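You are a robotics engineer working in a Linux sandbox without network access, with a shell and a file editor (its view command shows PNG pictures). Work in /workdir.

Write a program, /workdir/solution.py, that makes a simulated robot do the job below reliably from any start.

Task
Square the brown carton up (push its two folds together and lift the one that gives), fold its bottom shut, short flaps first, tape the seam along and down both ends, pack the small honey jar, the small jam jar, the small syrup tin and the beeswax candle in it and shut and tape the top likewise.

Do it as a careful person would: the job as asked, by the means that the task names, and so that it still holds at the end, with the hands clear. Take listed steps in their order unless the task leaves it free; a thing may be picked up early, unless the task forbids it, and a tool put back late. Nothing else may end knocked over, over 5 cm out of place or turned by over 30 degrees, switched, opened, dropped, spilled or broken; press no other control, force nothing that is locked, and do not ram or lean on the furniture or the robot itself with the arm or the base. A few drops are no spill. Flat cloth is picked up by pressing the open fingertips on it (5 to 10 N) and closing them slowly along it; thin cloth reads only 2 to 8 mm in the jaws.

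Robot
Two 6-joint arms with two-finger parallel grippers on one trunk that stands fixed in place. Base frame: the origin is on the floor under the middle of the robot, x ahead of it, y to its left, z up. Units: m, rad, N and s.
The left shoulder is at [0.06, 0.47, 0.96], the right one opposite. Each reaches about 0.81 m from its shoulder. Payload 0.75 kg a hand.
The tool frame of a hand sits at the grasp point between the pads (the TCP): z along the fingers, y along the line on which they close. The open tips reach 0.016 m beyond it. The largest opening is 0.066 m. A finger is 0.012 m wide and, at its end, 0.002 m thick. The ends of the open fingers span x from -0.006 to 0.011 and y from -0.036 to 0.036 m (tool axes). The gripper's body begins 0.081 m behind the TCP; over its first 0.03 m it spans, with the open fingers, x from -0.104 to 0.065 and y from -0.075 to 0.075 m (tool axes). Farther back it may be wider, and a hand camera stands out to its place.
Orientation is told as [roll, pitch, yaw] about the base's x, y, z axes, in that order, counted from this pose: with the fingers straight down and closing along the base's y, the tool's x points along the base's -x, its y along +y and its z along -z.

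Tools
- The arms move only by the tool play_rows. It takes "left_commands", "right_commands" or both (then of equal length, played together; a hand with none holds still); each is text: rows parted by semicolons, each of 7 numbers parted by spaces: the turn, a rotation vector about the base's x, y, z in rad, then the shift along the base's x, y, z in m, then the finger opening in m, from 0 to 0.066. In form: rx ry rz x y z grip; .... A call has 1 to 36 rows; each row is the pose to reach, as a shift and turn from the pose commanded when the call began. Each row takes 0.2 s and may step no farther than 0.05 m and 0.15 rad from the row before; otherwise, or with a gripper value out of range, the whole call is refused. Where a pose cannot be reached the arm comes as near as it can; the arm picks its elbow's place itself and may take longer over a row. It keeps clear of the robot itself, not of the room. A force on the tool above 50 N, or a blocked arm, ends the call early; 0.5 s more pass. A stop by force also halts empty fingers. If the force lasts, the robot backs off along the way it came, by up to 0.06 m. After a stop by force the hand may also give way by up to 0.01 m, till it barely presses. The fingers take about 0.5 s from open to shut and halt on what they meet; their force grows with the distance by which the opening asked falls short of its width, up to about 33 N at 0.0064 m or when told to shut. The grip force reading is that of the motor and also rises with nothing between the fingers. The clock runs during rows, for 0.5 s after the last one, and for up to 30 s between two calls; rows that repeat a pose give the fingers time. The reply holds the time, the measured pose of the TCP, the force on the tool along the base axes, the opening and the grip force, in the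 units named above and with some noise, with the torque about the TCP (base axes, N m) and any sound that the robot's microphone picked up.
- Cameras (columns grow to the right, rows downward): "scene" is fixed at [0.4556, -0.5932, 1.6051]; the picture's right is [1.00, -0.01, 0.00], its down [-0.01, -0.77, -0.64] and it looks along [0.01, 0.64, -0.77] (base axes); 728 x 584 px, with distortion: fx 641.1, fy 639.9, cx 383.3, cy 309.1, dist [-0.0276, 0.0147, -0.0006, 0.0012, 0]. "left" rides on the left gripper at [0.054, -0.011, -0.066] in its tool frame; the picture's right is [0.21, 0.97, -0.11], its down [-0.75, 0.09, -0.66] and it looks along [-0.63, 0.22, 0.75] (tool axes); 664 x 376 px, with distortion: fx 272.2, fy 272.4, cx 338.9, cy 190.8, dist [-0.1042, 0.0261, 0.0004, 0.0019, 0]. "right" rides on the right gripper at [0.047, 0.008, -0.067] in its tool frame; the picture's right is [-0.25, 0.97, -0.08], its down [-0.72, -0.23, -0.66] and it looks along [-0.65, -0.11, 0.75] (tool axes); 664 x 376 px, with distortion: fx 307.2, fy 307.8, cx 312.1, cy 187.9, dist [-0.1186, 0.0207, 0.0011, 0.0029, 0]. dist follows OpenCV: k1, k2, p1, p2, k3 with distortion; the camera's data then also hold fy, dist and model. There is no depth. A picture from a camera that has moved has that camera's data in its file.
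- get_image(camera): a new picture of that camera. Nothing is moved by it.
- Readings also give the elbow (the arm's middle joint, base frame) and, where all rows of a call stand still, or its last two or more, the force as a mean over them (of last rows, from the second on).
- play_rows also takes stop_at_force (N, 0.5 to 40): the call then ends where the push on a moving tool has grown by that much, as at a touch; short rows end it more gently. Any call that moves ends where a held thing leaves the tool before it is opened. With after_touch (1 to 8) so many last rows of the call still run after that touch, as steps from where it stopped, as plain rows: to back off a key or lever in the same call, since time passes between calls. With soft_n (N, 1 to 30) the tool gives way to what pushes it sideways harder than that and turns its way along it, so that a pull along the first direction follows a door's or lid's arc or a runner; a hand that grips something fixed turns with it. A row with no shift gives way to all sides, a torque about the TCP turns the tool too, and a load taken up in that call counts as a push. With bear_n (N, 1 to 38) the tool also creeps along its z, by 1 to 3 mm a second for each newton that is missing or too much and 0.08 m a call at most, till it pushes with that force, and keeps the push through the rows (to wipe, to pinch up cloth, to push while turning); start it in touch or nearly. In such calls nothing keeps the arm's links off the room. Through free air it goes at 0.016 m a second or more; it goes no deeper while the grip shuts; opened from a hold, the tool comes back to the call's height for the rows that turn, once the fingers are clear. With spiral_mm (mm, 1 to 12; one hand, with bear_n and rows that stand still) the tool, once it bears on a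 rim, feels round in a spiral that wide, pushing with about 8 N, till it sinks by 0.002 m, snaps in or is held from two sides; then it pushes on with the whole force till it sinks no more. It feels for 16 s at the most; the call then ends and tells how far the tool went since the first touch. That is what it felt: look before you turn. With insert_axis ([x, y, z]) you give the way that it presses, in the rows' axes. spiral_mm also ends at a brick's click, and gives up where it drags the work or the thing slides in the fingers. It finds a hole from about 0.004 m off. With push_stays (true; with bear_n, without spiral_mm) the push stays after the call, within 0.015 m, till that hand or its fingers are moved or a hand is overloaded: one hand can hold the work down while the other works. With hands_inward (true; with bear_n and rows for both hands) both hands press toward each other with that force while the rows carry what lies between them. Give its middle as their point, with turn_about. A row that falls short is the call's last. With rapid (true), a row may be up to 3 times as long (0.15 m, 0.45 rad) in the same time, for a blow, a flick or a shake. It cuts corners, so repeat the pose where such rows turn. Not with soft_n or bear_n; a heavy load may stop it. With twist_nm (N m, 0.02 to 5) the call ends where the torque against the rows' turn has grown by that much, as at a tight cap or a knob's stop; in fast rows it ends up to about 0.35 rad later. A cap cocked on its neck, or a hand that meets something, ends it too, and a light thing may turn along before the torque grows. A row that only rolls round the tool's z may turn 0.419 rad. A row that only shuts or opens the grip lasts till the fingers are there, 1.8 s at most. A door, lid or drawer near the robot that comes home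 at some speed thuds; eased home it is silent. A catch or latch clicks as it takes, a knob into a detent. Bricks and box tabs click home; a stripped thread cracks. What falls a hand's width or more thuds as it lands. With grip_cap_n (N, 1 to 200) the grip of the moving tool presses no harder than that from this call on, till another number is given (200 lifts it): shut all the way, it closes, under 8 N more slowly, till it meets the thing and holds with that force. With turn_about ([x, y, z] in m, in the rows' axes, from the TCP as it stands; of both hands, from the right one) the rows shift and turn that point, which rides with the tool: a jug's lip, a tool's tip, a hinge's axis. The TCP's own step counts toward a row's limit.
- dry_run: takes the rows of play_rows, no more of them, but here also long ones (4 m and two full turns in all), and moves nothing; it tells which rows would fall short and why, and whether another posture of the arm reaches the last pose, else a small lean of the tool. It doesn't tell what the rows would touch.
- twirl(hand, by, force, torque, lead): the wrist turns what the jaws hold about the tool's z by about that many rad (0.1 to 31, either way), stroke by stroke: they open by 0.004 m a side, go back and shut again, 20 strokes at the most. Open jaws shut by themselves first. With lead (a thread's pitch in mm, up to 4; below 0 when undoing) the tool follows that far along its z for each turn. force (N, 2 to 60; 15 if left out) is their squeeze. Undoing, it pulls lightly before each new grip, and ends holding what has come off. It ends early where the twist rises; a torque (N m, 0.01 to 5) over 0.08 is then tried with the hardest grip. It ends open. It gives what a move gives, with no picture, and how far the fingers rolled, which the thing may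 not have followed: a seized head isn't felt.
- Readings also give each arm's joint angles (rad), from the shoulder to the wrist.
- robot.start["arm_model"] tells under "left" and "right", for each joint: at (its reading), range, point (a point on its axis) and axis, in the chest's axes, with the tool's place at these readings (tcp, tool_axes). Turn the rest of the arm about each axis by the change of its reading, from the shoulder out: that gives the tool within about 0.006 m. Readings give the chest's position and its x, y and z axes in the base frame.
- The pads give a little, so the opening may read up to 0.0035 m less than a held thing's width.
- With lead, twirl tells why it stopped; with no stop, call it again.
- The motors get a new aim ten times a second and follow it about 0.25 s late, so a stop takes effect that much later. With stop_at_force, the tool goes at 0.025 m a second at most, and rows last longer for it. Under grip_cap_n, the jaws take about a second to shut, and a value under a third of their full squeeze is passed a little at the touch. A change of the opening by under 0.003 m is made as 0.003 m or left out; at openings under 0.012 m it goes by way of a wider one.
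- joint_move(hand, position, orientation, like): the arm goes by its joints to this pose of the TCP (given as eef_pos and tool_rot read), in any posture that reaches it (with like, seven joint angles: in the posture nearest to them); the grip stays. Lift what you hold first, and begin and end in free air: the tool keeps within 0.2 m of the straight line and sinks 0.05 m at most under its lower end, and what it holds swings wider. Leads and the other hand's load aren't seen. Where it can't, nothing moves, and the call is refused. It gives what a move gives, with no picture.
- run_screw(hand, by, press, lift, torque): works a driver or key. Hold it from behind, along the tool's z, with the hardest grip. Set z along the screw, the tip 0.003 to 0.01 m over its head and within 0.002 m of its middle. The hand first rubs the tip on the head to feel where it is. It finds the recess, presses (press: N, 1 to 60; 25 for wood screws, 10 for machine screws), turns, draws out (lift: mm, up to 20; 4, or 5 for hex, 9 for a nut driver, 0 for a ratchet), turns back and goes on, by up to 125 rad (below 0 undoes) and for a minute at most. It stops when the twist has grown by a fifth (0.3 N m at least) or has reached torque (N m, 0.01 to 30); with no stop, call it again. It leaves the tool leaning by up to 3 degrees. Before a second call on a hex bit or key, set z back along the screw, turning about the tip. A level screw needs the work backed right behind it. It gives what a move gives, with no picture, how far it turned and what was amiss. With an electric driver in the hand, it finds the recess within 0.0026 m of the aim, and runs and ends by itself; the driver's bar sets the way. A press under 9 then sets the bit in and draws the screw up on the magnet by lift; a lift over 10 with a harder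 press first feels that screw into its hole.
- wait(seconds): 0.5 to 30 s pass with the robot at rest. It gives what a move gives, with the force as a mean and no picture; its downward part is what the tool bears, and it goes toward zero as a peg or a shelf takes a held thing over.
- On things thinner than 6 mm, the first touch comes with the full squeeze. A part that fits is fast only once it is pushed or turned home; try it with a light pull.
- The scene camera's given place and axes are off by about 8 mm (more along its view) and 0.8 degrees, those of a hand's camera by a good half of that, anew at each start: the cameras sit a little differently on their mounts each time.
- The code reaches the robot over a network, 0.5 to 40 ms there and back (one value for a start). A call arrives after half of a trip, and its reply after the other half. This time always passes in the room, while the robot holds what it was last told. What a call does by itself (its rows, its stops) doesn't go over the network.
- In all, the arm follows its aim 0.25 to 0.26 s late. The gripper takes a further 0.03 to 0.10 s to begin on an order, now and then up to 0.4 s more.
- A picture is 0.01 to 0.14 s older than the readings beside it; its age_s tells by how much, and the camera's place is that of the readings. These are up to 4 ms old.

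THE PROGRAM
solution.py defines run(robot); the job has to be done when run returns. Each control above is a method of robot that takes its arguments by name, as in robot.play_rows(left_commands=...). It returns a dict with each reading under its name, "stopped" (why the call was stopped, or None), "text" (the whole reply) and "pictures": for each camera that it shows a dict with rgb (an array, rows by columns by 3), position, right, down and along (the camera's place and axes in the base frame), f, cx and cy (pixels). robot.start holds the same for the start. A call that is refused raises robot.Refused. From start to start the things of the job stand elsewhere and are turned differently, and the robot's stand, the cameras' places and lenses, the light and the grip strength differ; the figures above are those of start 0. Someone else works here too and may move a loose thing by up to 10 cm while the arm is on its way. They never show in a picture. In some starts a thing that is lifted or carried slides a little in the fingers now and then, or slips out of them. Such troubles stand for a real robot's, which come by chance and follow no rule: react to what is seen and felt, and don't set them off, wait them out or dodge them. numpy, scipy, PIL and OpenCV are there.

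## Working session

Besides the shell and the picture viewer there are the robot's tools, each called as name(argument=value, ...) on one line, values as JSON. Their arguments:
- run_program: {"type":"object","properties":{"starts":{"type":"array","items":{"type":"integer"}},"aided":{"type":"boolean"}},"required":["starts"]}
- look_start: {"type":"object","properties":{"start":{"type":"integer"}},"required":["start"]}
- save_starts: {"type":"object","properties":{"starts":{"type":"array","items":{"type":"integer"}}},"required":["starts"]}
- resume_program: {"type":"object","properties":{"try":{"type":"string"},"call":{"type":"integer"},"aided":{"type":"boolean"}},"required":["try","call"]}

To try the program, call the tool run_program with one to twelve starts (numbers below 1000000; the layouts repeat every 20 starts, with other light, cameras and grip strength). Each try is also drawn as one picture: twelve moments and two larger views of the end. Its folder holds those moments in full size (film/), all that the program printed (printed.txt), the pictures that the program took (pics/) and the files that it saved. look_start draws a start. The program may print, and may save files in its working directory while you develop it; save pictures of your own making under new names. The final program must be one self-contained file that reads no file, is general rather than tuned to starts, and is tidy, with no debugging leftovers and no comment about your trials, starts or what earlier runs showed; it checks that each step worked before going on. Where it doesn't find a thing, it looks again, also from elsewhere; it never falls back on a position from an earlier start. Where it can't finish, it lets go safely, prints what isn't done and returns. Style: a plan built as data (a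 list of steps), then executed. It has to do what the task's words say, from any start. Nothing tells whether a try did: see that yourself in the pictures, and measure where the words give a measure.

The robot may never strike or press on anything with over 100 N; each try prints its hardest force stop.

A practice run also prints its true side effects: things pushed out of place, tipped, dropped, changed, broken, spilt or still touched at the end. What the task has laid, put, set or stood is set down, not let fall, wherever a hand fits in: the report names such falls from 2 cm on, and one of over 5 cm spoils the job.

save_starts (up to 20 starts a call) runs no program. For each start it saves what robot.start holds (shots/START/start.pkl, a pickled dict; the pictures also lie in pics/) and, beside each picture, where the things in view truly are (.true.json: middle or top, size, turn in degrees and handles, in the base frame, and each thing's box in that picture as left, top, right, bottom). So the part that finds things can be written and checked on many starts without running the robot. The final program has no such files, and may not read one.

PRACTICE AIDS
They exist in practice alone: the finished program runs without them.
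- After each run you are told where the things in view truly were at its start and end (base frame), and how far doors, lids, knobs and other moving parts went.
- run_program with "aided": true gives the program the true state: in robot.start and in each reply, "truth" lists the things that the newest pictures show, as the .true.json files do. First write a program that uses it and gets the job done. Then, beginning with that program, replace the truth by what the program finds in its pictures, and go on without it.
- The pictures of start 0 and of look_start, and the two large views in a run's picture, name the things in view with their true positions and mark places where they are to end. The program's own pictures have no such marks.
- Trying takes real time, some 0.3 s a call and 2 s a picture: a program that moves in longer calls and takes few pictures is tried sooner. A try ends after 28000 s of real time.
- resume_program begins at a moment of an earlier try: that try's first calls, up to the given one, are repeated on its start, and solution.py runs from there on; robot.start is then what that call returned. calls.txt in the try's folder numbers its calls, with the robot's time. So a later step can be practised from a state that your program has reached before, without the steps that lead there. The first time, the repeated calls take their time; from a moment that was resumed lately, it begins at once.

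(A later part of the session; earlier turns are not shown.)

```bash
cd /workdir/dev; cat p0_core.py; cat dj.py
```

```text
import collections
import contextlib
import copy
import heapq
import itertools
import math
from functools import partial

import cv2
import numpy as np
from scipy.optimize import least_squares
from scipy.spatial.transform import Rotation

X, Y, Z = np.eye(3)
DOWN = np.diag([-1.0, 1.0, -1.0])
HANDS = ("left", "right")
rad, deg = math.radians, math.degrees


class Trouble(Exception):
    """A step did not do what it should."""


# ---------------------------------------------------------------- geometry

def vec(*values):
    return np.array(values, float)


def norm(v):
    return float(np.linalg.norm(v))


def unit(v):
    return np.asarray(v, float) / norm(v)


def wrap(angle):
    return (angle + np.pi) % (2 * np.pi) - np.pi


def rotv(v):
    return cv2.Rodrigues(np.asarray(v, float))[0]


def logr(turn):
    return Rotation.from_matrix(turn).as_rotvec()


def spin(axis, degrees):
    return rotv(axis * rad(degrees))


def heading(v):
    return deg(math.atan2(v[1], v[0]))


def aim(azimuth, tilt, roll=0.0):
    """Tool axes: fingers tilted from straight down toward the azimuth, rolled about themselves."""
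    return spin(Z, azimuth) @ spin(-Y, tilt) @ DOWN @ spin(Z, roll)


class Pose:
    """A rigid frame."""

    def __init__(self, p=(0, 0, 0), R=np.eye(3)):
        self.p, self.R = np.array(p, float), R

    def __matmul__(self, other):
        if isinstance(other, Pose):
            return Pose(self.p + self.R @ other.p, self.R @ other.R)
        return self.p + np.asarray(other, float) @ self.R.T

    def __add__(self, shift):
        return Pose(self.p + shift, self.R)

    def inv(self):
        return Pose(-self.p @ self.R, self.R.T)

    def blend(self, other, share):
        return Pose(self.p + share * (other.p - self.p), rotv(share * logr(other.R @ self.R.T)) @ self.R)


# ---------------------------------------------------------------- arms

UPPER_ARM, FOREARM, WRIST_TO_TCP, CRANK = 0.30585, 0.3, 0.1998, 0.19595
JOINT_LOW = vec(-3.0, -1.75, 0.33, -3.0, -1.80, -3.02)
JOINT_HIGH = vec(3.0, 1.20, 3.05, 3.0, 2.17, 3.02)
JOINT_PACE = vec(0.07, 0.07, 0.08, 0.11, 0.11, 0.13)
JOINT_SWEEP = vec(0.6, 0.6, 0.45, 0.2, 0.22, 0.12)
RELAXED = vec(0, 0, 1.6, 0, 1.2, 0)
JOINT_SAG = vec(0, 0.041, 0.025, 0.08, 0.03, 0)
JOINT_DRAG = vec(0.003, 0.007, 0.009, 0.0027, 0.0045, 0.0036)
JOINT_DRAG_BY_LEVER = vec(0, 0.023, 0, 0, 0, 0)
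JOINT_STIFFNESS = vec(200, 265, 227, 30, 60, 20)
LEAST_BEND = 0.16
OPEN = 0.066
TIP = Pose((0.0025, 0, 0.016))


class Arm:
    """One arm. Its poses are those of the point between the fingertips, as they truly lie."""

    def __init__(self, name, start):
        self.name = name
        self.side = 1 if name == "left" else -1
        self.shoulder = vec(0.06, 0.47 * self.side, 0.96)
        self.errors = np.zeros(12)
        self.load = (0.0, np.zeros(3))
        self.bulk = np.zeros((0, 4))
        self.read(start)
        self.hold_here()
        self.grip = min(self.width, OPEN) if start[name + "_gripper_force"] < 4 else 0.0

    def read(self, reply):
        name = self.name
        self.reading = Pose(reply[name + "_eef_pos"],
                            Rotation.from_euler("xyz", reply[name + "_tool_rot"]).as_matrix() @ DOWN)
        near = np.array(reply[name + "_joint angles"])[[0, 1, 3, 4, 5, 6]]
        near[[0, 3, 5]] *= -self.side
        self.q = self.solve(self.reading, near) if abs(near[4]) > 0.3 and near[2] > 0.6 else near
        self.force = np.array(reply[name + "_contact_force"])
        self.width = reply[name + "_grip_width"]

    def hold_here(self):
        """After a stop the robot holds the arm by an aim of its own, which is only roughly known till the next swing."""
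        self.q_sent, self.lead, self.adrift = self.q, np.zeros(6), True
        self.sent = self.command(self.q)

    def levers(self, q, point):
        """The arm of a weight at this point of the tool about each joint."""
        height = (self.chain(q) @ point)[2]
        return np.array([height - (self.chain(q + d) @ point)[2] for d in np.eye(6) * 1e-5]) / 1e-5

    def command(self, q):
        """Takes q as the next aim; returns the pose to ask for, ahead of the joints' friction and sag."""
        self.lead = np.clip(self.lead + (q - self.q_sent) / 0.0015, -1, 1)
        self.q_sent = q
        own = self.levers(q, vec(0, 0, -0.11))
        sag = JOINT_SAG * own + self.load[0] * self.levers(q, self.load[1]) / JOINT_STIFFNESS
        return self.chain(q - sag + self.lead * (JOINT_DRAG + JOINT_DRAG_BY_LEVER * np.abs(own)))

    def chain(self, q):
        """The TCP as the motors would read it at these joint angles."""
        waist = rotv(Z * q[0])
        forearm = waist @ rotv(Y * (q[1] + q[2]))
        R = forearm @ rotv(Z * q[3]) @ rotv(Y * q[4]) @ rotv(Z * q[5])
        upper = waist @ vec(math.sin(q[1] + CRANK), 0, math.cos(q[1] + CRANK))
        return Pose(self.shoulder + upper * UPPER_ARM + forearm[:, 2] * FOREARM + R[:, 2] * WRIST_TO_TCP, R)

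    def solve(self, tcp, near):
        wrist = tcp.p - tcp.R[:, 2] * WRIST_TO_TCP - self.shoulder
        d = min(max(norm(wrist), 0.05), UPPER_ARM + FOREARM - 1e-5)
        waist = math.atan2(wrist[1], wrist[0])
        lift = (math.atan2(norm(wrist[:2]), wrist[2]) - CRANK
                - math.acos((UPPER_ARM ** 2 + d * d - FOREARM ** 2) / (2 * UPPER_ARM * d)))
        elbow = CRANK + math.acos((d * d - UPPER_ARM ** 2 - FOREARM ** 2) / (2 * UPPER_ARM * FOREARM))
        M = (rotv(Z * waist) @ rotv(Y * (lift + elbow))).T @ tcp.R
        twist, bend = math.atan2(M[1, 2], M[0, 2]), math.acos(min(1.0, max(-1.0, M[2, 2])))
        roll = math.atan2(M[2, 1], -M[2, 0])
        if near[4] < 0:
            twist, bend, roll = wrap(twist + np.pi), -bend, wrap(roll + np.pi)
        return vec(waist, lift, elbow, twist, bend, roll)

    def place(self, q, errors=None):
        """The true fingertip pose at these joint readings."""
        e = self.errors if errors is None else errors
        return self.chain(q + e[:6]) @ Pose(R=rotv(e[6:9])) @ TIP + e[9:12]

    def joints(self, pose, near=RELAXED):
        e = self.errors
        return self.solve((pose + -e[9:12]) @ TIP.inv() @ Pose(R=rotv(-e[6:9])), near) - e[:6]

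    def pressing(self, pose, force, point=(0, 0, 0)):
        """The aim that makes the soft joints push with this force where the tool's point is stopped at the pose."""
        q = self.joints(pose, self.q_sent)
        torque = np.array([(self.place(q + d) @ point - self.place(q) @ point) @ force for d in np.eye(6) * 1e-5]) / 1e-5
        return self.place(q + torque / JOINT_STIFFNESS)

    def strain(self, q):
        """The torque that the arm's weight and its load put on the shoulder."""
        return 6.05 * math.sin(q[1] + 0.165) + 3.43 * math.sin(q[1] + q[2]) + self.load[0] * self.levers(q, self.load[1])[1]

    @property
    def pose(self):
        return self.place(self.q)

    @property
    def goal(self):
        return self.place(self.q_sent)

    @property
    def has_card(self):
        return 0.001 < self.width < 0.006


class Body:
    """Both arms, moved through lists of waypoints: poses, openings, or (pose, opening) pairs."""

    heard = ""

    def __init__(self, robot):
        self.robot = robot
        self.left, self.right = (Arm(name, robot.start) for name in HANDS)
        self.arms = (self.left, self.right)
        self.reply = robot.start

    def go(self, paths, step=0.03, turn=0.12, by_joints=False):
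        """Plays the paths in step with each other."""
        rows = {arm: [] for arm in paths}
        now = {arm: (arm.goal, arm.q_sent, arm.grip) for arm in paths}
        for i in range(max(map(len, paths.values()))):
            ends = {}
            for arm, path in paths.items():
                point = path[min(i, len(path) - 1)]
                if not isinstance(point, tuple):
                    point = (point, now[arm][2]) if isinstance(point, Pose) else (now[arm][0], point)
                ends[arm] = point
            count = max(math.ceil(max(norm(end.p - now[arm][0].p) / step,
                                      norm(logr(end.R @ now[arm][0].R.T)) / turn, 1) - 1e-3)
                        for arm, (end, _) in ends.items())
            for _ in range(8):
                legs = {arm: self.leg(arm, *now[arm][:2], ends[arm][0], count, by_joints) for arm in paths}
                haste = max(self.haste(arm, [now[arm][1]] + leg) for arm, leg in legs.items())
                if haste <= 1:
                    break
                count = math.ceil(count * min(haste, 1.6))
            else:
                raise Trouble("a path passes a posture that the wrist cannot follow")
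            for arm, leg in legs.items():
                rows[arm] += [(q, ends[arm][1]) for q in leg]
                now[arm] = (ends[arm][0], leg[-1], ends[arm][1])
        self.play(rows)

    @staticmethod
    def leg(arm, start, q, end, count, by_joints):
        leg = []
        last = arm.joints(end, q) if by_joints else None
        for i in range(1, count + 1):
            if by_joints:
                leg.append(q + (last - q) * i / count)
            else:
                leg.append(arm.joints(start.blend(end, i / count), leg[-1] if leg else q))
            if (np.any(leg[-1] < np.minimum(JOINT_LOW, q - 1e-3)) or np.any(leg[-1] > np.maximum(JOINT_HIGH, q + 1e-3))
                    or abs(leg[-1][4]) < min(LEAST_BEND, abs(q[4]) - 1e-3)):
                raise Trouble(f"the {arm.name} arm does not reach {end.p.round(3)} (joints {leg[-1].round(2)})")
        return leg

    @staticmethod
    def haste(arm, leg):
        """The largest step of a leg, as a share of what one row may take."""
        poses = [arm.chain(q) for q in leg]
        return max([np.abs(np.diff(leg, axis=0) / (2 * JOINT_PACE)).max()]
                   + [max(norm(b.p - a.p) / 0.047, norm(logr(b.R @ a.R.T)) / 0.143) for a, b in zip(poses, poses[1:])])

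    def play(self, rows):
        arms = list(rows)
        table = [[(arm.sent, arm.grip) for arm in arms]]
        for row in zip(*rows.values()):
            last, new = table[-1], [(arm.command(q), grip) for arm, (q, grip) in zip(arms, row)]
            parts = max(math.ceil(max(norm(b.p - a.p) / 0.049, norm(logr(b.R @ a.R.T)) / 0.147, 1))
                        for (a, _), (b, _) in zip(last, new))
            table += [[(a.blend(b, (i + 1) / parts), grip) for (a, _), (b, grip) in zip(last, new)] for i in range(parts)]
        for first in range(1, len(table), 36):
            commands = {}
            for arm, path in zip(arms, zip(*table[first:first + 36])):
                commands[arm.name + "_commands"] = "; ".join(
                    " ".join(f"{n:.5f}" for n in (*logr(pose.R @ arm.sent.R.T), *(pose.p - arm.sent.p), grip))
                    for pose, grip in path)
                arm.sent, arm.grip = path[-1]
            self.take(self.robot.play_rows(**commands))

    def swing(self, arm, pose, near=RELAXED):
        """Goes by the joints, also into another posture of the wrist."""
        q = arm.joints(pose, near)
        arm.sent, arm.adrift = arm.command(q), False
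        like = np.insert(q * vec(-arm.side, 1, 1, -arm.side, 1, -arm.side), 2, 0)
        self.take(self.robot.joint_move(hand=arm.name, position=arm.sent.p.tolist(), like=like.tolist(),
                                        orientation=Rotation.from_matrix(arm.sent.R @ DOWN).as_euler("xyz").tolist()))

    def take(self, reply):
        self.reply = reply
        self.heard += "".join(line for line in reply["text"].splitlines() if line.startswith("heard"))
        for arm in self.arms:
            arm.read(reply)
        if reply["stopped"]:
            for arm in self.arms:
                arm.hold_here()
            raise Trouble(f"the move was {reply['stopped']}")

    def settle(self, targets, tolerance=0.002, tries=3):
        """Trims the commands till the soft arms truly stand at their targets."""
        for _ in range(tries):
            paths = {}
            for arm, target in targets.items():
                shift, turn = target.p - arm.pose.p, logr(target.R @ arm.pose.R.T)
                if norm(shift) > 0.04:
                    raise Trouble(f"the {arm.name} hand is held up")
                if norm(shift) > tolerance or norm(turn) > 12 * tolerance:
                    paths[arm] = [Pose(arm.goal.p + 0.9 * shift, rotv(0.8 * turn) @ arm.goal.R)]
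            if not paths:
                return
            self.go(paths)



# ======== dev harness
import pickle, io, glob, os, time, traceback
np.set_printoptions(suppress=True, linewidth=200, precision=3)
def tdict(r): return {t["name"].replace("brown carton ", ""): t for t in (r.get("truth") or [])}
def flat_frame(T):
    a = np.array(T["back wall"]["pivot"]); b = np.array(T["left wall"]["centre"])
    ey = unit((b - a) * [1, 1, 0]); ex = np.cross(ey, Z); o = a + ey * 0.29; o[2] = a[2] - 0.0095
    return Pose(o, np.column_stack([ex, ey, Z]))
def ints(v): return "(" + ",".join("%d" % round(x) for x in v) + ")"
class Pk(pickle.Pickler):
    def persistent_id(s, o):
        if isinstance(o, type) and globals().get(o.__name__) is o and o.__module__ == Pose.__module__: return o.__name__
        if isinstance(o, Spy): return "robot"
class Unpk(pickle.Unpickler):
    def persistent_load(s, n): return None if n == "robot" else globals()[n]
def dumps(o):
    f = io.BytesIO(); Pk(f).dump(o); return f.getvalue()
def loads(b): return Unpk(io.BytesIO(b)).load()
def records(path):
    with open(path, "rb") as f:
        while True:
            try: yield pickle.load(f)
            except EOFError: return
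class Spy:
    """wraps the robot: keeps the truth, logs the pictures"""
    def __init__(s, robot): s.r = robot; s.start = robot.start; s.Refused = robot.Refused; s.T = tdict(robot.start); s.first = dict(s.T); s.n = 0; s.fresh = {}
    def __getattr__(s, name):
        def call(**k):
            r = getattr(s.r, name)(**k); s.n += 1; s.fresh = tdict(r); s.T.update(s.fresh); s.first = {**s.T, **s.first}; s.last = r
            if name != "get_image":
                odd = [l for l in r["text"].split("\n") if not l.startswith(("clock", "left_", "right_", "chest", "left joints", "right joints", "stops so"))]
                if odd: note("TEXT", s.n, " | ".join(odd)[:200])
            return r
        return call
def note_score(thing, score): thing.score = score
def note(*a):
    with open("notes.txt", "a") as f: print(*a, file=f)
def true_carton(T, M, like):
    """carton model from the truth, with the conventions of the model like"""
    k = {n: M @ np.array(T[n + " wall"]["centre"]) for n in ("left", "right", "back")}; c = (k["left"] + k["right"]) / 2; F = like.frame
    ey = unit(k["left"] - k["right"]); sy = np.sign(ey @ F.R[:, 1]); u = unit(k["back"] - c); su = np.sign(u @ F.R[:, 0])
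    C = Carton(np.r_[c[:2], like.place[2], rad(heading(ey * sy) - 90)]); C.on_flaps, C.lying = like.on_flaps, like.lying; C.shear[0] = math.asin(u @ ey * su * sy)
    end = "bottom" if like.on_flaps else "top"; names = [("back", "front")[int(su < 0)], ("left", "right")[int(sy < 0)], ("back", "front")[int(su > 0)], ("left", "right")[int(sy > 0)]]
    C.flaps = np.radians([T.get(f"{n} {end} flap", dict(now=0))["now"] for n in names]); C.dz = c[2] - C.frame.p[2]
    return C
def cdiff(C, D): return "%s yaw%.0f sh%.0f/%.0f fl%s/%s" % (ints((C.place - D.place)[:3] @ table_frame(D.place).R * 1000), deg(wrap(C.place[3] - D.place[3])), deg(C.shear[0]), deg(D.shear[0]), ints(np.degrees(C.flaps)), ints(np.degrees(D.flaps)))
def harness(Base):
    class DevJob(Base):
        def __init__(s, robot):
            super().__init__(Spy(robot)); s.M = Pose(); s.tag = "start"; s.done = []
            if robot.start["clock"] > 0.5:
                key = np.r_[robot.start["left_eef_pos"], robot.start["right_eef_pos"]]; best = (9, None)
                for f in sorted(glob.glob("/workdir/runs/*/marks.pkl"))[::-1][:80]:
                    for st in records(f):
                        d = norm(st["key"] - key) + 0.00002 * abs(st["clock"] - robot.start["clock"])
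                        if d < best[0]: best = (d, st, f)
                spy = s.robot; s.__dict__.update(loads(best[1]["state"])); s.inspected = None; s.robot = spy; spy.T = {**best[1]["T"], **spy.T}; s.take(dict(robot.start, stopped=None))
                print("resumed", best[2].split("/")[-2], best[1]["tag"], "%.4f" % best[0]); assert best[0] < 0.02
        def take(s, r):
            goals = [(a.goal, a.q_sent) for a in s.arms]; f = open("trace.txt", "a")
            try: super().take(r)
            finally:
                for a, (g, q) in zip(s.arms, goals): print(a.name[0].upper(), s.robot.n, ints(g.p * 1000), ints((a.pose.p - g.p) * 1000), "q" + ints(q * 100), ints((a.q - q) * 100), "F" + ints(a.force), "w%.4f/%.0f" % (a.width, r[a.name + "_gripper_force"]), file=f)
        def state(s): return dumps({k: v for k, v in s.__dict__.items() if k not in ("robot", "reply", "views")})
        def mark(s, tag):
            note("MARK", tag, "call", s.robot.n, "t=%.1f" % s.reply["clock"]); s.tag = tag
            pickle.dump(dict(tag=tag, n=s.robot.n, clock=s.reply["clock"], key=np.r_[s.reply["left_eef_pos"], s.reply["right_eef_pos"]], state=s.state(), T=s.robot.T, reply={k: v for k, v in s.reply.items() if k != "pictures"}), open("marks.pkl", "ab"))
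        def look(s, *eyes):
            views = []
            for eye in eyes:
                for v in super().look(eye):
                    views.append(v); p = s.robot.last["pictures"][v.camera.name]
                    pickle.dump(dict(n=s.robot.n, tag=s.tag, cam=v.camera.name, pic={k: x for k, x in p.items() if k != "rgb"}, T=dict(s.robot.T), fresh=list(s.robot.fresh), state=s.state()), open("looks.pkl", "ab"))
            return views
        def true(s, name): return next((t for k, t in s.robot.T.items() if name in k), None)
        def err(s, th):
            t = s.true(th.name)
            if th.place is None: return th.name[:2] + " MISS%.2f" % getattr(th, "score", 0)
            if not t: return th.name[:2] + "?"
            e = th.frame.inv() @ (s.M @ np.array(t["centre"])) * 1000; e[2] = (deg(th.place[3]) - t["yaw"] + 90) % 180 - 90
            return "%s%.2f/%d%s" % (th.name[:2], th.score, getattr(th, "support", 0), ints(e if len(th.yaws) > 1 else e[:2]))
        def survey(s):
            super().survey()
            if "back wall" in s.robot.T:
                s.M = s.flat.frame @ flat_frame(s.robot.T).inv(); pickle.dump(s.robot.first, open("truth.pkl", "wb"))
                note(ints((s.M @ s.flat.frame.p - s.flat.frame.p) * 1000), ints(s.table.half[:2] * 200), "scene" in s.cameras, *[s.err(t) for t in (s.gun, *s.items)])
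        def track(s, views):
            g = s.carton; r = super().track(views)
            try: note("track", "moved%.0f" % (apart(g.frame, s.carton.frame) * 1000), cdiff(s.carton, true_carton(s.robot.T, s.M, s.carton)) if s.robot.T else cdiff(s.carton, g))
            except KeyError: pass
            return r
        def peek(s, tag=None):
            tag = tag or "%s:%d" % [(f.name, f.lineno) for f in traceback.extract_stack()][-3]
            s.say(tag, F=s.carton.frame)
            if s.robot.T: note("   ", cdiff(s.carton, true_carton(s.robot.T, s.M, s.carton)).split(" fl")[0])
        def gunsay(s, tag, top):
            R = s.right; held = s.held[R][1]; G = R.pose @ held; g = s.robot.fresh.get("red tape gun"); t = ""
            if g and "handles" in g:
                dc = G.inv() @ (s.M @ np.array(g["centre"])) - Z * 0.029; dh = G.inv() @ (s.M @ np.array(g["handles"][0])) - vec(-.094, -.0168, 0.029); w = np.cross(X, dc - dh) / 0.094
                D = true_carton(s.robot.T, s.M, s.carton).frame @ Pose(Z * (HALF_HEIGHT + CARD / 2))
                t = "true%s slip%s%s carton%s" % (ints(D.inv() @ (G @ Pose(dc + Z * 0.029, rotv(w)) @ (s.gun.roller - Z * 0.029)) * 1000), ints(dc * 1000), ints(np.degrees(w[1:])), ints(top.inv() @ D.p * 1000))
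            note(tag, ints(top.inv() @ (G @ s.gun.roller) * 1000), "F" + ints(R.force @ top.R), t, "g%.0f" % s.give)
        def pick(s, th, choose):
            r = super().pick(th, choose); note("picked", th.name, r[0].name, "w%.3f" % r[0].width, "score %.2f" % th.score, s.reply[r[0].name + "_gripper_force"]); return r
        def find_again(s, th, views, radius):
            ok = super().find_again(th, views, radius); note("again", len(views), ok, s.err(th) if s.robot.T else "%s %.2f" % (th.name, th.score)); return ok
        def angles(s):
            return " ".join("%s=%.0f" % ("".join(w[0] if w != "back" else "k" for w in n.split()[:2]), t["now"]) for n, t in sorted(s.robot.T.items()) if "now" in t and abs(t["now"]) > 1.6 and n not in ("back wall", "right wall"))
        def say(s, tag="", arms=None, F=Pose()):
            note(tag, *["%s%s e%s F%s" % (a.name[0].upper(), ints(F.inv() @ a.pose.p * 1000), ints((a.pose.p - a.goal.p) @ F.R * 1000), ints(a.force @ F.R)) for a in (s.arms if arms is None else arms)], s.angles())
    return DevJob
TAGS = "survey square_up stand_up fold_first fold_long tape turn_over flare pack:a:0 pack:b:1 pack:c:2 pack:d:3 fold_first:top fold_long:top tape:top clear".split()
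def dev_run(robot, last="clear"):
    j = harness(Job)(robot)
    for name, step in zip(TAGS, make_plan(j)):
        if name not in j.done:
            if not carry_out(j, step): print("NOT DONE", name); break
            j.done.append(name); j.mark(name)
        if name == last: print("reached", last); break
    return j
```

```bash
cd /workdir; ls runs | tail -12; grep -n MARK runs/107_start702/notes.txt | tail -30; grep -E "^R (39[5-9]|40[0-9]|41[0-4]) " runs/107_start702/trace.txt; grep TEXT runs/107_start702/notes.txt | tail -30; cat dev/mkd dev/mkf dev/m4
```

```text
106_start615
106_start618
107_start615
107_start701
107_start702
107_start705
107_start709
107_start710
107_start711
107_start714
107_start717
107_start719
163:MARK tape call 197 t=421.6
174:MARK across call 206 t=437.8
186:MARK turn_over call 226 t=493.6
195:MARK flare call 233 t=509.3
199:MARK put call 248 t=537.5
204:MARK pack:a:0 call 253 t=543.6
217:MARK put call 276 t=593.2
222:MARK pack:b:1 call 281 t=599.7
226:MARK put call 294 t=628.4
231:MARK pack:c:2 call 299 t=634.5
235:MARK put call 310 t=659.7
240:MARK pack:d:3 call 315 t=667.2
262:MARK fold_first:top call 331 t=703.5
263:MARK across call 331 t=703.5
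298:MARK fold_long:top call 354 t=767.4
308:MARK aslant call 362 t=784.0
311:MARK gun call 371 t=808.1
325:MARK start call 382 t=839.6
369:MARK aslant call 426 t=937.6
372:MARK gun call 435 t=961.3
386:MARK start call 447 t=997.5
432:MARK aslant call 492 t=1096.7
435:MARK gun call 501 t=1120.5
449:MARK start call 512 t=1155.9
488:MARK aslant call 549 t=1246.7
491:MARK gun call 558 t=1270.5
505:MARK start call 569 t=1306.0
548:MARK aslant call 611 t=1402.3
551:MARK gun call 620 t=1425.9
565:MARK start call 631 t=1460.8
R 395 (413,-128,1027) (3,0,18) q(90,5,234,40,-83,-25) (-1,-1,-1,-2,-3,2) F(-4,-6,6) w0.0217/28
R 396 (413,-128,1027) (3,0,19) q(90,5,234,40,-83,-25) (-1,-1,-1,-2,-3,2) F(-3,-8,7) w0.0217/28
R 397 (286,61,1018) (0,2,19) q(146,41,181,113,-103,-122) (0,-2,-1,-3,-1,-3) F(0,-10,5) w0.0217/28
R 398 (272,81,1015) (1,1,20) q(150,47,173,118,-104,-127) (0,-2,0,-4,-1,-3) F(0,-11,5) w0.0217/28
R 399 (198,192,939) (0,0,4) q(165,96,112,128,-115,-208) (0,0,0,-2,0,2) F(0,3,-1) w0.0217/28
R 400 (198,192,939) (0,0,3) q(165,96,112,128,-115,-208) (0,0,1,-2,0,2) F(-1,3,-1) w0.0217/28
R 401 (213,177,939) (-7,3,-2) q(163,92,120,127,-116,-207) (1,1,0,-2,0,3) F(-3,20,-12) w0.0218/28
R 402 (217,175,938) (-8,3,-1) q(163,92,120,127,-117,-208) (1,1,0,-2,0,4) F(-3,12,-8) w0.0223/28
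R 403 (216,175,938) (-6,3,2) q(163,92,120,127,-117,-213) (1,1,-1,-1,0,3) F(-2,-10,-3) w0.0230/28
R 404 (216,176,938) (-6,3,4) q(163,93,119,127,-117,-219) (1,0,-1,-1,0,4) F(-2,-7,-1) w0.0237/28
R 405 (216,176,918) (-9,5,8) q(163,97,118,126,-118,-220) (1,0,-1,-2,0,4) F(-2,-8,1) w0.0238/28
R 406 (220,169,910) (-10,5,2) q(162,96,123,124,-118,-210) (1,0,-1,-2,0,3) F(-5,18,-10) w0.0244/29
R 407 (237,134,1097) (-23,32,-201) q(158,51,139,134,-104,-165) (4,43,-9,-13,-10,-1) F(0,-9,0) w0.0217/28
R 408 (214,166,896) (0,0,0) q(162,95,130,121,-115,-166) (0,0,0,0,0,0) F(1,-11,2) w0.0217/28
R 409 (214,166,896) (0,0,0) q(162,95,130,121,-115,-166) (0,0,0,0,0,0) F(0,-10,2) w0.0217/28
R 410 (214,166,896) (0,0,0) q(162,95,130,121,-115,-166) (0,0,0,0,0,0) F(0,-12,2) w0.0217/28
R 411 (214,166,896) (0,0,0) q(162,95,130,121,-115,-166) (0,0,0,0,0,0) F(0,-10,1) w0.0217/28
R 412 (214,167,896) (0,0,0) q(162,95,130,121,-115,-166) (0,0,0,0,0,0) F(1,-12,2) w0.0217/28
R 413 (214,167,946) (0,0,-18) q(162,84,131,125,-112,-176) (0,3,-1,1,0,2) F(0,16,-12) w0.0217/29
R 414 (612,-474,1206) (2,-1,-14) q(0,-5,185,0,-30,-50) (0,1,2,-2,-1,4) F(13,1,-4) w0.0217/28
TEXT 522 heard: rip
TEXT 527 heard: rip
TEXT 528 heard: rip
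TEXT 529 heard: rip, snap, rip
TEXT 530 stopped in row 11 (right hand): the arm was blocked; the commanded pose is now the measured one
TEXT 537 heard: snap
TEXT 570 heard: rip
TEXT 574 heard: rip
TEXT 577 heard: rip
TEXT 579 heard: rip
TEXT 580 heard: rip, rip
TEXT 582 heard: rip, rip, rip, rip
TEXT 583 heard: rip
TEXT 586 heard: rip
TEXT 590 heard: rip
TEXT 591 heard: snap, rip
TEXT 592 stopped in row 12 (right hand): the arm was blocked (hand on the robot's body); the commanded pose is now the measured one
TEXT 599 heard: snap
TEXT 632 heard: rip
TEXT 638 heard: rip
TEXT 639 heard: rip
TEXT 641 heard: rip
TEXT 642 heard: rip, rip
TEXT 644 heard: rip, rip, rip, rip
TEXT 645 heard: rip
TEXT 652 heard: rip
TEXT 653 heard: rip
TEXT 654 heard: rip
TEXT 655 stopped in row 11 (right hand): the arm was blocked (hand on the robot's body); the commanded pose is now the measured one
TEXT 662 heard: snap
#!/bin/bash
# mkd [last step] : dev solution with the harness
cd /workdir/dev; (cat p[0-9]_*.py dj.py; echo "def run(robot): dev_run(robot, \"${1:-clear}\")") > ../solution.py; python3 -m py_compile ../solution.py; date
#!/usr/bin/env python3
"""the final build: the parts without the notes; mkf [target]"""
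import glob, re, sys
s = "".join(open(f).read() for f in sorted(glob.glob("/workdir/dev/p[0-9]_*.py")))
D = r"(?:self\.(?:say|mark|peek|gunsay)|note|note_score)\("
s = re.sub(r"(?m)^ *(?:else: )?" + D + r".*\n", "", s)
s = re.sub(r"(?m); " + D + r".*$", "", s)
open(sys.argv[1] if len(sys.argv) > 1 else "/workdir/solution.py", "w").write(s)
compile(s, "final", "exec"); print(s.count("\n"), "lines; longest", sorted(map(len, s.split("\n")))[-5:])
#!/bin/bash
/workdir/dev/m3 | sed 's/ dragd//g; s/ ([0-9]*,-\?[0-9]*,[0-9]*)[lr]//g'
```

```bash
cd /workdir/dev; grep -n "class Gun" -A60 p3_things.py; cat p4_carton.py | sed -n 1,188p
```

```text
124:class Gun(Thing):
125-    """The tape gun; x runs from the handle to the nose, z is up as it lies."""
126-
127-    weight, vantages = 4.4, [Pose((tilt / 700, 0, -0.08), spin(Y, tilt)) for tilt in (28, 21, 14, 0)]
128-    is_round, handle, roller, plate = False, vec(-0.05, -0.0168, 0.029), vec(0.1415, -0.0505, 0.029), vec(0.1, -0.03, 0)
129-    balls = vec(*((x, -0.0168, 0.029, 0.018) for x in np.linspace(-0.14, -0.04, 5)), *np.c_[ring(0.027, 0.029, 0.037, 0.0095, 6), [0.03] * 6],
130-                (0.105, -0.03, 0.029, 0.029), (0.1415, -0.0505, 0.015, 0.014), (0.1415, -0.0505, 0.042, 0.014))
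131-
132-    def __init__(self):
133-        super().__init__(
134-            "tape gun",
135-            [("red", 0.35, ring(0.026, 0.055, 0.037, 0.0095)), ("yellow", 0.3, ring(0.045, 0.055, 0.037, 0.0095)),
136-             ("red", 0.35, stroke((-0.145, -0.0168, 0.03), (-0.04, -0.0168, 0.03)))],
137-            [Part((0.12, 0.022), 0.013, 0.045, -0.0935, -0.0168), Part((0.106,), 0.005, 0.053, 0.037, 0.0095),
138-             Part((0.073,), 0.053, 0.054, 0.037, 0.0095), Part((0.075, 0.07), 0, 0.056, 0.116, -0.03, shows=False)],
139-            range(0, 360, 5))
140-
141-    def grips(self):
142-        """Jaws that stand askew turn it as they shut, which is the less welcome once it has been used."""
143-        return [(Pose(self.handle, aim(turn, 0, 180)) @ TIP, 0.022, abs(turn) / (5 if self.home else 20)) for turn in (0, 6, -6, 11, -11)]
144-
145-    def rolling(self, y, z, lean):
146-        """Its frame, nose down, when the roller's axis is at (y, z) and the handle leads along y by the lean."""
147-        return Pose((0, y, z), spin(-X, lean) @ np.column_stack([-Z, -Y, -X])) @ Pose(-self.roller)
148-
149-    def sagged(self, degrees):
150-        return Pose(self.handle, spin(Y, degrees)) @ Pose(-self.handle)
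151-
152-
153-def make_things():
154-    honey = Item("honey jar", "yellow", -0.3, [Part((0.052,), 0.001, 0.054), Part((0.049,), 0.060, 0.068)], rim=1)
155-    jam = Item("jam jar", "red", -0.3, [Part((0.052,), 0.001, 0.048), Part((0.049,), 0.054, 0.062)], rim=1)
156-    tin = Item("syrup tin", "green", 0.2, [Part((0.052, 0.036), 0.001, 0.062), Part((0.02,), 0.066, 0.071)], range(0, 180, 10))
157-    candle = Item("candle", "yellow", 0.2, [Part((0.0448,), 0.001, 0.055)])
158-    leaflet = Leaflet("leaflet", [("white", 1.0, stroke((0.015, -0.2, 0.01), (0.015, 0.2, 0.01), 40)),
159-                                  ("white", -1.0, stroke((-0.012, -0.2, 0.0), (-0.012, 0.2, 0.0), 40)),
160-                                  ("white", -0.3, stroke((0.01, -0.225, 0.01), (0.01, 0.225, 0.01), 2))], yaws=range(-60, 61, 3))
161-    return (honey, jam, tin, candle), Gun(), leaflet
162-
163-
164-class Votes:
165-    """Maps of the table that tell, for a height over it, what the views agree on there."""
166-
167-    CELL = 0.003
168-
169-    def __init__(self, views, level, screens=(), low=(0.14, -0.78), high=(0.92, 0.78)):
170-        self.views, self.maps = views, {}
171-        self.grid = lattice(*(np.arange(a, b, self.CELL) for a, b in zip(low, high)), [level])[:, :, 0]
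172-        self.open = [in_sight(self.grid + Z * 0.045, view.pose.p, screens) for view in views]
173-
174-    def layer(self, height):
175-        """The share of each colour, and under "edge" the way that edges run, as a complex number of twice their angle."""
176-        if height not in self.maps:
177-            sums, seen = {}, 0
178-            for view, is_open in zip(self.views, self.open):
179-                pixels = view.project((self.grid + Z * height).astype(np.float32))
180-                (ux, vx), (uy, vy) = (np.moveaxis(np.gradient(pixels, axis=axis), -1, 0) for axis in (0, 1))
181-                weight = np.sqrt(np.abs(ux * vy - uy * vx)).clip(0, 2) / 2 * view.shows(pixels) * is_open
182-                colours = contrasts(view.colours(pixels))
183-                slope = np.gradient(colours, axis=0) + 1j * np.gradient(colours, axis=1)
184-                found = dict(colour_classes(view.tones(pixels)),


# ---------------------------------------------------------------- the opened carton

HALF_WIDTH, HALF_LENGTH, HALF_HEIGHT, FLAP, CARD = 0.0868, 0.1218, 0.0505, 0.0866, 0.0035
SHORT_HINGE = 0.0467
LONG_FLAPS, SHORT_FLAPS = [0, 2], [1, 3]
ACROSS_SEAM = np.linspace(-0.048, 0.048, 25)
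# Points round a panel, the ways along its edges and the ways out, as shares of its middle and its half sides.
PANEL_EDGES = np.stack([(X + out + along * share, along, out) for along, out in ((Y, Z), (Y, -Z), (Z, Y), (Z, -Y))
                        for share in np.linspace(-0.85, 0.85, 10 if along[1] else 5)], axis=1)


class Carton:
    """The opened carton. Its frame is at its middle, y along the seam and z toward the flaps that are worked on.

    Sides 0 to 3 face +x, +y, -x and -y. A flap's angle counts inward from upright.
    """

    def __init__(self, place):
        self.place = np.array(place, float)
        self.shear = np.zeros(1)
        self.flaps = np.zeros(4)
        self.lying = False
        self.on_flaps = True
        self.taped = False

    @property
    def frame(self):
        return table_frame(self.place) @ self.tipped(0 if self.lying else 90)

    @property
    def top(self):
        """The frame at the middle of the seam."""
        return self.frame @ Pose(Z * (HALF_HEIGHT + CARD / 2))

    def tipped(self, degrees):
        """Its frame over the table when it is raised so far from lying on its near wall."""
        side, end = HALF_WIDTH * math.cos(self.shear[0]) + CARD / 2, HALF_HEIGHT + (FLAP if self.on_flaps else CARD / 2)
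        return Pose(Z * (side * math.cos(rad(degrees)) + end * math.sin(rad(degrees))), spin(Y, degrees - 90))

    @property
    def skew(self):
        """How far the shear has shifted the far wall."""
        return HALF_WIDTH * vec(math.cos(self.shear[0]) - 1, math.sin(self.shear[0]), 0)

    def hinge(self, side):
        """The middle of a flap's hinge, half the hinge as a vector, and the way inward."""
        across_carton = HALF_WIDTH * vec(math.cos(self.shear[0]), math.sin(self.shear[0]), 0)
        middle, half = (across_carton, Y * HALF_LENGTH) if side in LONG_FLAPS else (Y * HALF_LENGTH, -across_carton)
        sign = 1 if side < 2 else -1
        height = HALF_HEIGHT if side in LONG_FLAPS else SHORT_HINGE
        return middle * sign + Z * height, half * sign, unit(np.cross(Z, half * sign))

    def on_flap(self, side, degrees, reach, off=0.0, along=0.0):
        """A point off the outer face of a flap at this angle, that far from its hinge."""
        middle, half, inward = self.hinge(side)
        c, s = math.cos(rad(degrees)), math.sin(rad(degrees))
        return middle + unit(half) * along + reach * (c * Z + s * inward) + off * (s * Z - c * inward)

    def grip(self, side, degrees, end, tilt, roll=0):
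        """The fingertips' pose that pinches a long flap from the left (1) or right (-1), at its very end if no short flap stands there."""
        hinge = Pose(self.hinge(side)[0], spin(Y, degrees * (side - 1)))
        return hinge @ Pose((0, end * (0.09 if self.flaps[2 - end] > 1 else 0.045), 0.057), aim(-90 * end, tilt, roll))

    def flap_through(self, side, point):
        """The angle of the flap whose outer face touches the point, and the point's distance from the hinge."""
        middle, _, inward = self.hinge(side)
        across_hinge, up = (point - middle) @ inward, (point - middle)[2]
        reach = math.hypot(across_hinge, up)
        return deg(math.atan2(across_hinge, up) + 0.003 / reach), reach

    def resistance(self, side, point, extra=0.0):
        """The force at this point that bends the flap from where it rests to there."""
        angle, reach = self.flap_through(side, point)
        rest = deg(self.flaps[side])
        torque = np.interp(angle, (rest, 15 + rest + abs(rest) / 2), (0, 0.28 if side in LONG_FLAPS else 0.2)) + extra
        return (self.on_flap(side, angle, 0, -1) - self.on_flap(side, angle, 0)) * torque / reach

    def panels(self):
        """Walls, then flaps, each as its middle and two half sides in the base frame."""
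        walls, flaps = [], []
        depth = HALF_HEIGHT + FLAP * self.on_flaps
        for side, angle in enumerate(self.flaps):
            middle, half, inward = self.hinge(side)
            up = Z * (middle[2] + depth - 0.004 * (self.on_flaps and side in SHORT_FLAPS)) / 2
            out = (math.cos(angle) * Z + math.sin(angle) * inward) * FLAP / 2
            walls.append((middle - up, half, up))
            flaps.append((middle + out, half - unit(half) * 0.0038, out))
        frame = self.frame
        return np.array(walls + flaps) @ frame.R.T + np.outer((1, 0, 0), frame.p)

    def solids(self):
        return [Solid(Pose(middle, np.column_stack([unit(a), unit(b), unit(np.cross(a, b))])), (norm(a), norm(b), CARD / 2))
                for middle, a, b in self.panels()]

    def edges(self):
        """Points on the edges of all panels, the ways along the edges and the ways out from them."""
        return (PANEL_EDGES[:, None] @ self.panels()).reshape(3, -1, 3)


def edge_field(view, blur):
    """The way that edges run round each pixel, as a complex number of twice their angle; about 1 long on a clear edge."""
    colours = contrasts(view.smooth)
    slope = np.gradient(colours, axis=0) - 1j * np.gradient(colours, axis=1)
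    field = np.sum(slope ** 2, axis=2) / (np.sum(np.abs(slope) ** 2, axis=2) + 0.01)
    return cv2.GaussianBlur(np.dstack([field.real, field.imag]), (0, 0), blur) @ (1, 1j) * math.hypot(1, blur * 0.7)


def edge_fit(carton, fields, shifts=np.zeros((1, 3))):
    """For each shift of the carton and each point on its edges: how clearly a view shows it, or nan where none could."""
    (points, along, _), solids, fits = carton.edges(), carton.solids(), []
    for view, field in fields.items():
        pose = view.pose
        seen = in_sight(points, pose.p, solids)
        run = (view.project(points[seen] + along[seen] * 0.01, pose) - view.project(points[seen], pose)) @ (1, 1j)
        pixels = view.project(points[seen] + shifts[:, None], pose)
        columns, rows = np.moveaxis(np.clip(pixels + 0.5, 0, view.size - 1).astype(int), -1, 0)
        fit = (field[rows, columns] * np.exp(-2j * np.angle(run))).real
        fits.append(np.where(view.holds(pixels) & view.shows(pixels), fit.clip(0, 1), np.nan))
    return np.hstack(fits)


def search_place(carton, views, count):
    """Tries places, turns and shears so many steps round those that the carton is thought to have, and keeps the best."""
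    fields, steps = {view: edge_field(view, 4) for view in views}, np.arange(-count, count + 1)
    shifts = lattice(steps * 0.01, steps * 0.01, [0]).reshape(-1, 3)
    trials = itertools.product(carton.place + np.outer(steps, (0, 0, 0, rad(4))), carton.shear + np.unique(steps // 2)[:, None] * rad(6))
    results = []
    for carton.place, carton.shear in trials:
        gains = np.nansum(edge_fit(carton, fields, shifts) - 0.2, axis=1)
        results.append((gains.max(), carton.place + np.r_[shifts[gains.argmax()], 0], carton.shear))
    _, carton.place, carton.shear = max(results, key=lambda result: result[0])


def search_flaps(carton, fields):
    """Tries each flap at all angles and keeps the best; in doubt, the one that it is thought to have."""
    for side in LONG_FLAPS + SHORT_FLAPS + LONG_FLAPS:
        expected, results = carton.flaps[side], []
        for carton.flaps[side] in np.radians(range(-40, 131, 4)):
            surprise = min(abs(carton.flaps[side] - expected), 0.5)
            results.append((np.nansum(edge_fit(carton, fields) - 0.45) - 5 * surprise, carton.flaps[side]))
        carton.flaps[side] = max(results)[1]


def refine_carton(carton, views):
    """Fits place, shear and flap angles to the edges that lie near to where they are thought to be."""
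    def misses():
        points = carton.edges()[0]
        return np.concatenate([np.sum((view.project(points[good], pose) - found) * weights, axis=1)
                               for view, pose, (good, found, weights) in zip(views, poses, matches)])

    poses = [view.pose for view in views]
    unknowns = [(values, values.copy(), spreads) for values, spreads in
                ((carton.place, vec(0.02, 0.02, 1e-5, 0.1)), (carton.shear, vec(0.1)), (carton.flaps, np.full(4, 1e-4 if carton.taped else 0.05)))]
    for reach in (0.008, 0.005, 0.003):
        points, along, out = carton.edges()
        matches = []
        for view, pose in zip(views, poses):
            found, normals, span, change = strongest_edges(view, points, along, out, reach)
            good = (change > 0.25) & view.holds(found) & in_sight(points, pose.p, carton.solids())
            matches.append((good, found[good], (normals / (1 + span / 2)[:, None])[good]))
        adjust(unknowns, misses)


def fit_carton(carton, views, count):
    """How well the views show the edges of a copy of the carton that is fitted to them, from 0 to 1, and that copy."""
    carton, fields = copy.deepcopy(carton), {view: edge_field(view, 2) for view in views}
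    search_place(carton, views, count)
    refine_carton(carton, views)
    if not carton.taped:
        search_flaps(carton, fields)
    refine_carton(carton, views)
    fit = edge_fit(carton, fields)
    return np.nansum(fit) / max(np.isfinite(fit).sum(), 150), carton


def tape_seen(carton, views):
    """For rows of points across the seam, from one end wall over the top to the other: where the views show tape, and where anything."""
    end = HALF_LENGTH + CARD / 2
    seam = np.vstack([stroke((0, -end, -0.022), (0, -end, -0.008), 3), stroke(Y * -0.11, Y * 0.11, 19), stroke((0, end, -0.012), (0, end, -0.038), 3)])
    points = carton.top @ (seam[:, None] + np.outer(ACROSS_SEAM, X))
    taped = shown = False
    for view in views:
        pixels = view.project(points)
        seen = view.holds(pixels) & view.shows(pixels) & in_sight(points, view.pose.p, carton.solids())
        taped, shown = taped | seen & (view.tones(pixels)[..., :2].sum(axis=-1) > 0.75), shown | seen
    return taped, shown
```

```bash
cd /workdir/dev; cat w.py lm.py; sed -n 325,350p ../runs/107_start702/notes.txt; sed -n 405,410p ../runs/107_start702/calls.txt | cut -c1-300; ls ../runs/107_start702
```

```text
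"""offline: loads all parts + harness; looks(run_dir) rebuilds the views"""
import glob as _g, os as _o, sys
for _f in sorted(_g.glob("/workdir/dev/p[0-9]_*.py")) + ["/workdir/dev/dj.py"]: exec(compile(open(_f).read(), _f, "exec"))
sys.path.insert(0, "/workdir/dev"); from plot import grid
def rdir(run, n=""): return sorted(_g.glob(f"/workdir/runs/{run:03d}_*{n}"))[0]
class State: pass
def state(blob):
    j = object.__new__(globals().get("Job", Worker)); j.__dict__.update(loads(blob)); return j
def looks(d, j=None, tags=None):
    """views of a run, tied to the cameras of state j (default: last mark)"""
    j = j or state(list(records(d + "/marks.pkl"))[-1]["state"]); cams = {c.name: c for c in j.cameras.values()}; out = []
    files = [f for f in sorted(_g.glob(d + "/pics/*.png"), key=lambda f: int(_o.path.basename(f).split("_")[0]))]; R = list(records(d + "/looks.pkl")); files = files[-len(R):]
    for r, f in zip(R, files):
        if r["cam"] not in cams or (tags and r["tag"] not in tags): continue
        assert r["cam"] in f
        then = state(r["state"]); c = cams[r["cam"]]
        if c.arm: a = getattr(then, c.name); keep = c.arm.reading, c.arm.q; c.arm.reading, c.arm.q = a.reading, a.q
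        v = View(c, dict(r["pic"], rgb=cv2.imread(f)[..., ::-1].copy())); v.then, v.T, v.tag, v.n, v.fresh = then, r["T"], r["tag"], r["n"], r["fresh"]; out.append(v)
        if c.arm: c.arm.reading, c.arm.q = keep
    return j, out
def draw(v, P=(), col=(0, 255, 0), im=None, s=1, px=False):
    if im is None: im = cv2.resize(v.rgb[..., ::-1], None, fx=s, fy=s, interpolation=cv2.INTER_CUBIC if s > 1 else cv2.INTER_AREA)
    if len(P):
        for u in (P if px else v.project(np.reshape(P, (-1, 3)))):
            if v.holds(u): cv2.circle(im, tuple((((u + .5) * s - .5) * 16).astype(int)), 16, col, -1, cv2.LINE_AA, 4)
    return im
def patch(v, im, c, r=0.05, size=100):
    k = r * v.focus[0] / (v.pose.inv() @ c)[2]; u = v.project(c); h = size / 2
    return cv2.warpAffine(im, np.array([[k / h, 0, u[0] - k], [0, k / h, u[1] - k]]), (size, size), flags=cv2.WARP_INVERSE_MAP | cv2.INTER_LINEAR)
"""offline job on a true layout"""
exec(open("/workdir/dev/w.py").read())
LAY = pickle.load(open("/workdir/dev/lay.pkl", "rb"))
EDGE = {0: (334, -30, 9), 1: (245, -51, -2), 2: (212, -60, -6), 3: (281, 7, 13), 4: (236, -8, 8), 5: (243, -116, -9), 6: (280, 11, 10), 7: (222, -71, -1), 8: (286, -35, -4), 9: (238, -55, -7), 14: (250, -50, 0), 16: (250, -50, 0)}
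def layout(n, cls=None, robot=None):
    r = robot or State(); r.start = pickle.load(open(f"/workdir/shots/{n}/start.pkl", "rb")); j = (cls or Job)(r); T = LAY[n]; F = flat_frame(T); j.level = z = F.p[2]
    j.flat.place = np.r_[F.p, rad(heading(F.R[:, 0]))]
    for th in (*j.items, j.gun):
        t = [t for k, t in T.items() if th.name in k][0]; th.place = np.r_[t["centre"][:2], z, rad(t["yaw"])]
    t = T.get("carton leaflet", dict(centre=[0.84, 0, 0], yaw=-69) if n == 0 else dict(centre=[0.8, 0, 0], yaw=-90)); j.leaflet.place = np.r_[(np.array(t["centre"]) - spin(Z, t["yaw"] + 90) @ X * 0.103)[:2], z, rad(t["yaw"] + 90)]
    if n in EDGE: x, y, a = EDGE[n]; j.table = Solid(Pose((x / 1e3, y / 1e3, z - 0.4), spin(Z, a)) @ Pose(X * 0.35), (0.35, 0.6, 0.4))
    else: j.table = state(list(records(rdir(53, 100 + n) + "/marks.pkl"))[-1]["state"]).table; j.table.pose.p[2] = z - 0.4
    g = lattice(np.arange(0.14, 0.92, 0.015), np.arange(-0.78, 0.78, 0.015), [z]).reshape(-1, 3); j.spots = g[(j.table.distance(g - Z * 0.1) < -0.055)]
    return j
MARK start call 382 t=839.6
TEXT 383 heard: rip
roll (2,-131,-40) F(7,-9,-12) true(-5,-136,-49) slip(1,4,3)(-2,2) carton(-1,0,0) g0
roll (0,-133,-38) F(5,-7,-14) true(-6,-136,-43) slip(1,3,3)(-2,1) carton(-1,0,0) g2
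roll (-1,-133,-38) F(4,-5,-14) true(-4,-135,-43) slip(1,3,2)(-1,1) carton(-1,0,0) g5
roll (-1,-133,-37) F(0,-4,-14) true(-6,-136,-41) slip(1,3,3)(-1,1) carton(-1,0,0) g7
roll (-1,-132,-36) F(4,-8,-12) true(-6,-137,-42) slip(0,4,3)(-1,2) carton(-1,0,0) g9
roll (-1,-132,-37) F(2,-6,-12) true(-6,-136,-41) slip(0,3,2)(-1,1) carton(-1,0,0) g11
roll (-2,-133,-38) F(-2,-4,-10) true(-4,-137,-43) slip(0,3,2)(0,1) carton(-1,0,0) g13
TEXT 390 heard: rip
roll (-1,-133,-36) F(-2,-5,-13) true(-2,-135,-39) slip(0,2,2)(0,0) carton(-1,0,0) g15
roll (0,-132,-18) F(8,-9,-15) true(-3,-136,-23) slip(0,3,2)(0,1) carton(-1,0,0) g15
TEXT 392 heard: rip
roll (-2,-115,14) F(6,-4,-14) true(-4,-116,17) slip(0,1,2)(0,-1) carton(-1,0,0) g13
roll (8,-106,36) F(1,-1,-12) true(9,-111,36) slip(-1,4,0)(0,1) carton(-1,-3,0) g0
roll (4,-107,11) F(1,-2,10) true(3,-110,11) slip(-1,3,1)(0,1) carton(-1,-3,0) g0
TEXT 395 heard: rip, rip
roll (6,-42,12) F(-7,-3,6) true(5,-44,12) slip(-1,3,1)(0,1) carton(-1,-3,0) g0
easiest behind (45,) 0.0
TEXT 397 heard: rip, rip, rip, rip
roll (3,94,10) F(-5,-8,5) true(3,92,13) slip(-1,3,0)(0,1) carton(-1,-2,0) g-0
TEXT 398 heard: rip
roll (4,115,11) F(-7,-9,5) true(4,111,12) slip(-1,3,0)(0,1) carton(-1,-2,2) g-0
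roll (8,148,-7) F(1,2,-1) true(9,149,-7) slip(1,2,0)(0,0) carton(-1,-2,2) g-0
lay_tape:1922 L(31,-14,57) e(-2,-23,55) F(0,-17,27) R(22,316,158) e(0,0,3) F(1,3,-1) kb=90 kt=90 fb=90 ft=90 lb=90 lt=90 lw=88 rb=90 rt=90
    (1,-1,0) yaw-0 sh2/2
405 891.1 s play_rows
406 892.2 s play_rows
407 895.0 s play_rows
408 895.7 s play_rows
409 897.1 s play_rows
410 901.0 s play_rows
calls.txt
film
film.png
looks.pkl
marks.pkl
notes.txt
pics
printed.txt
solution.py
trace.txt
truth.pkl
```

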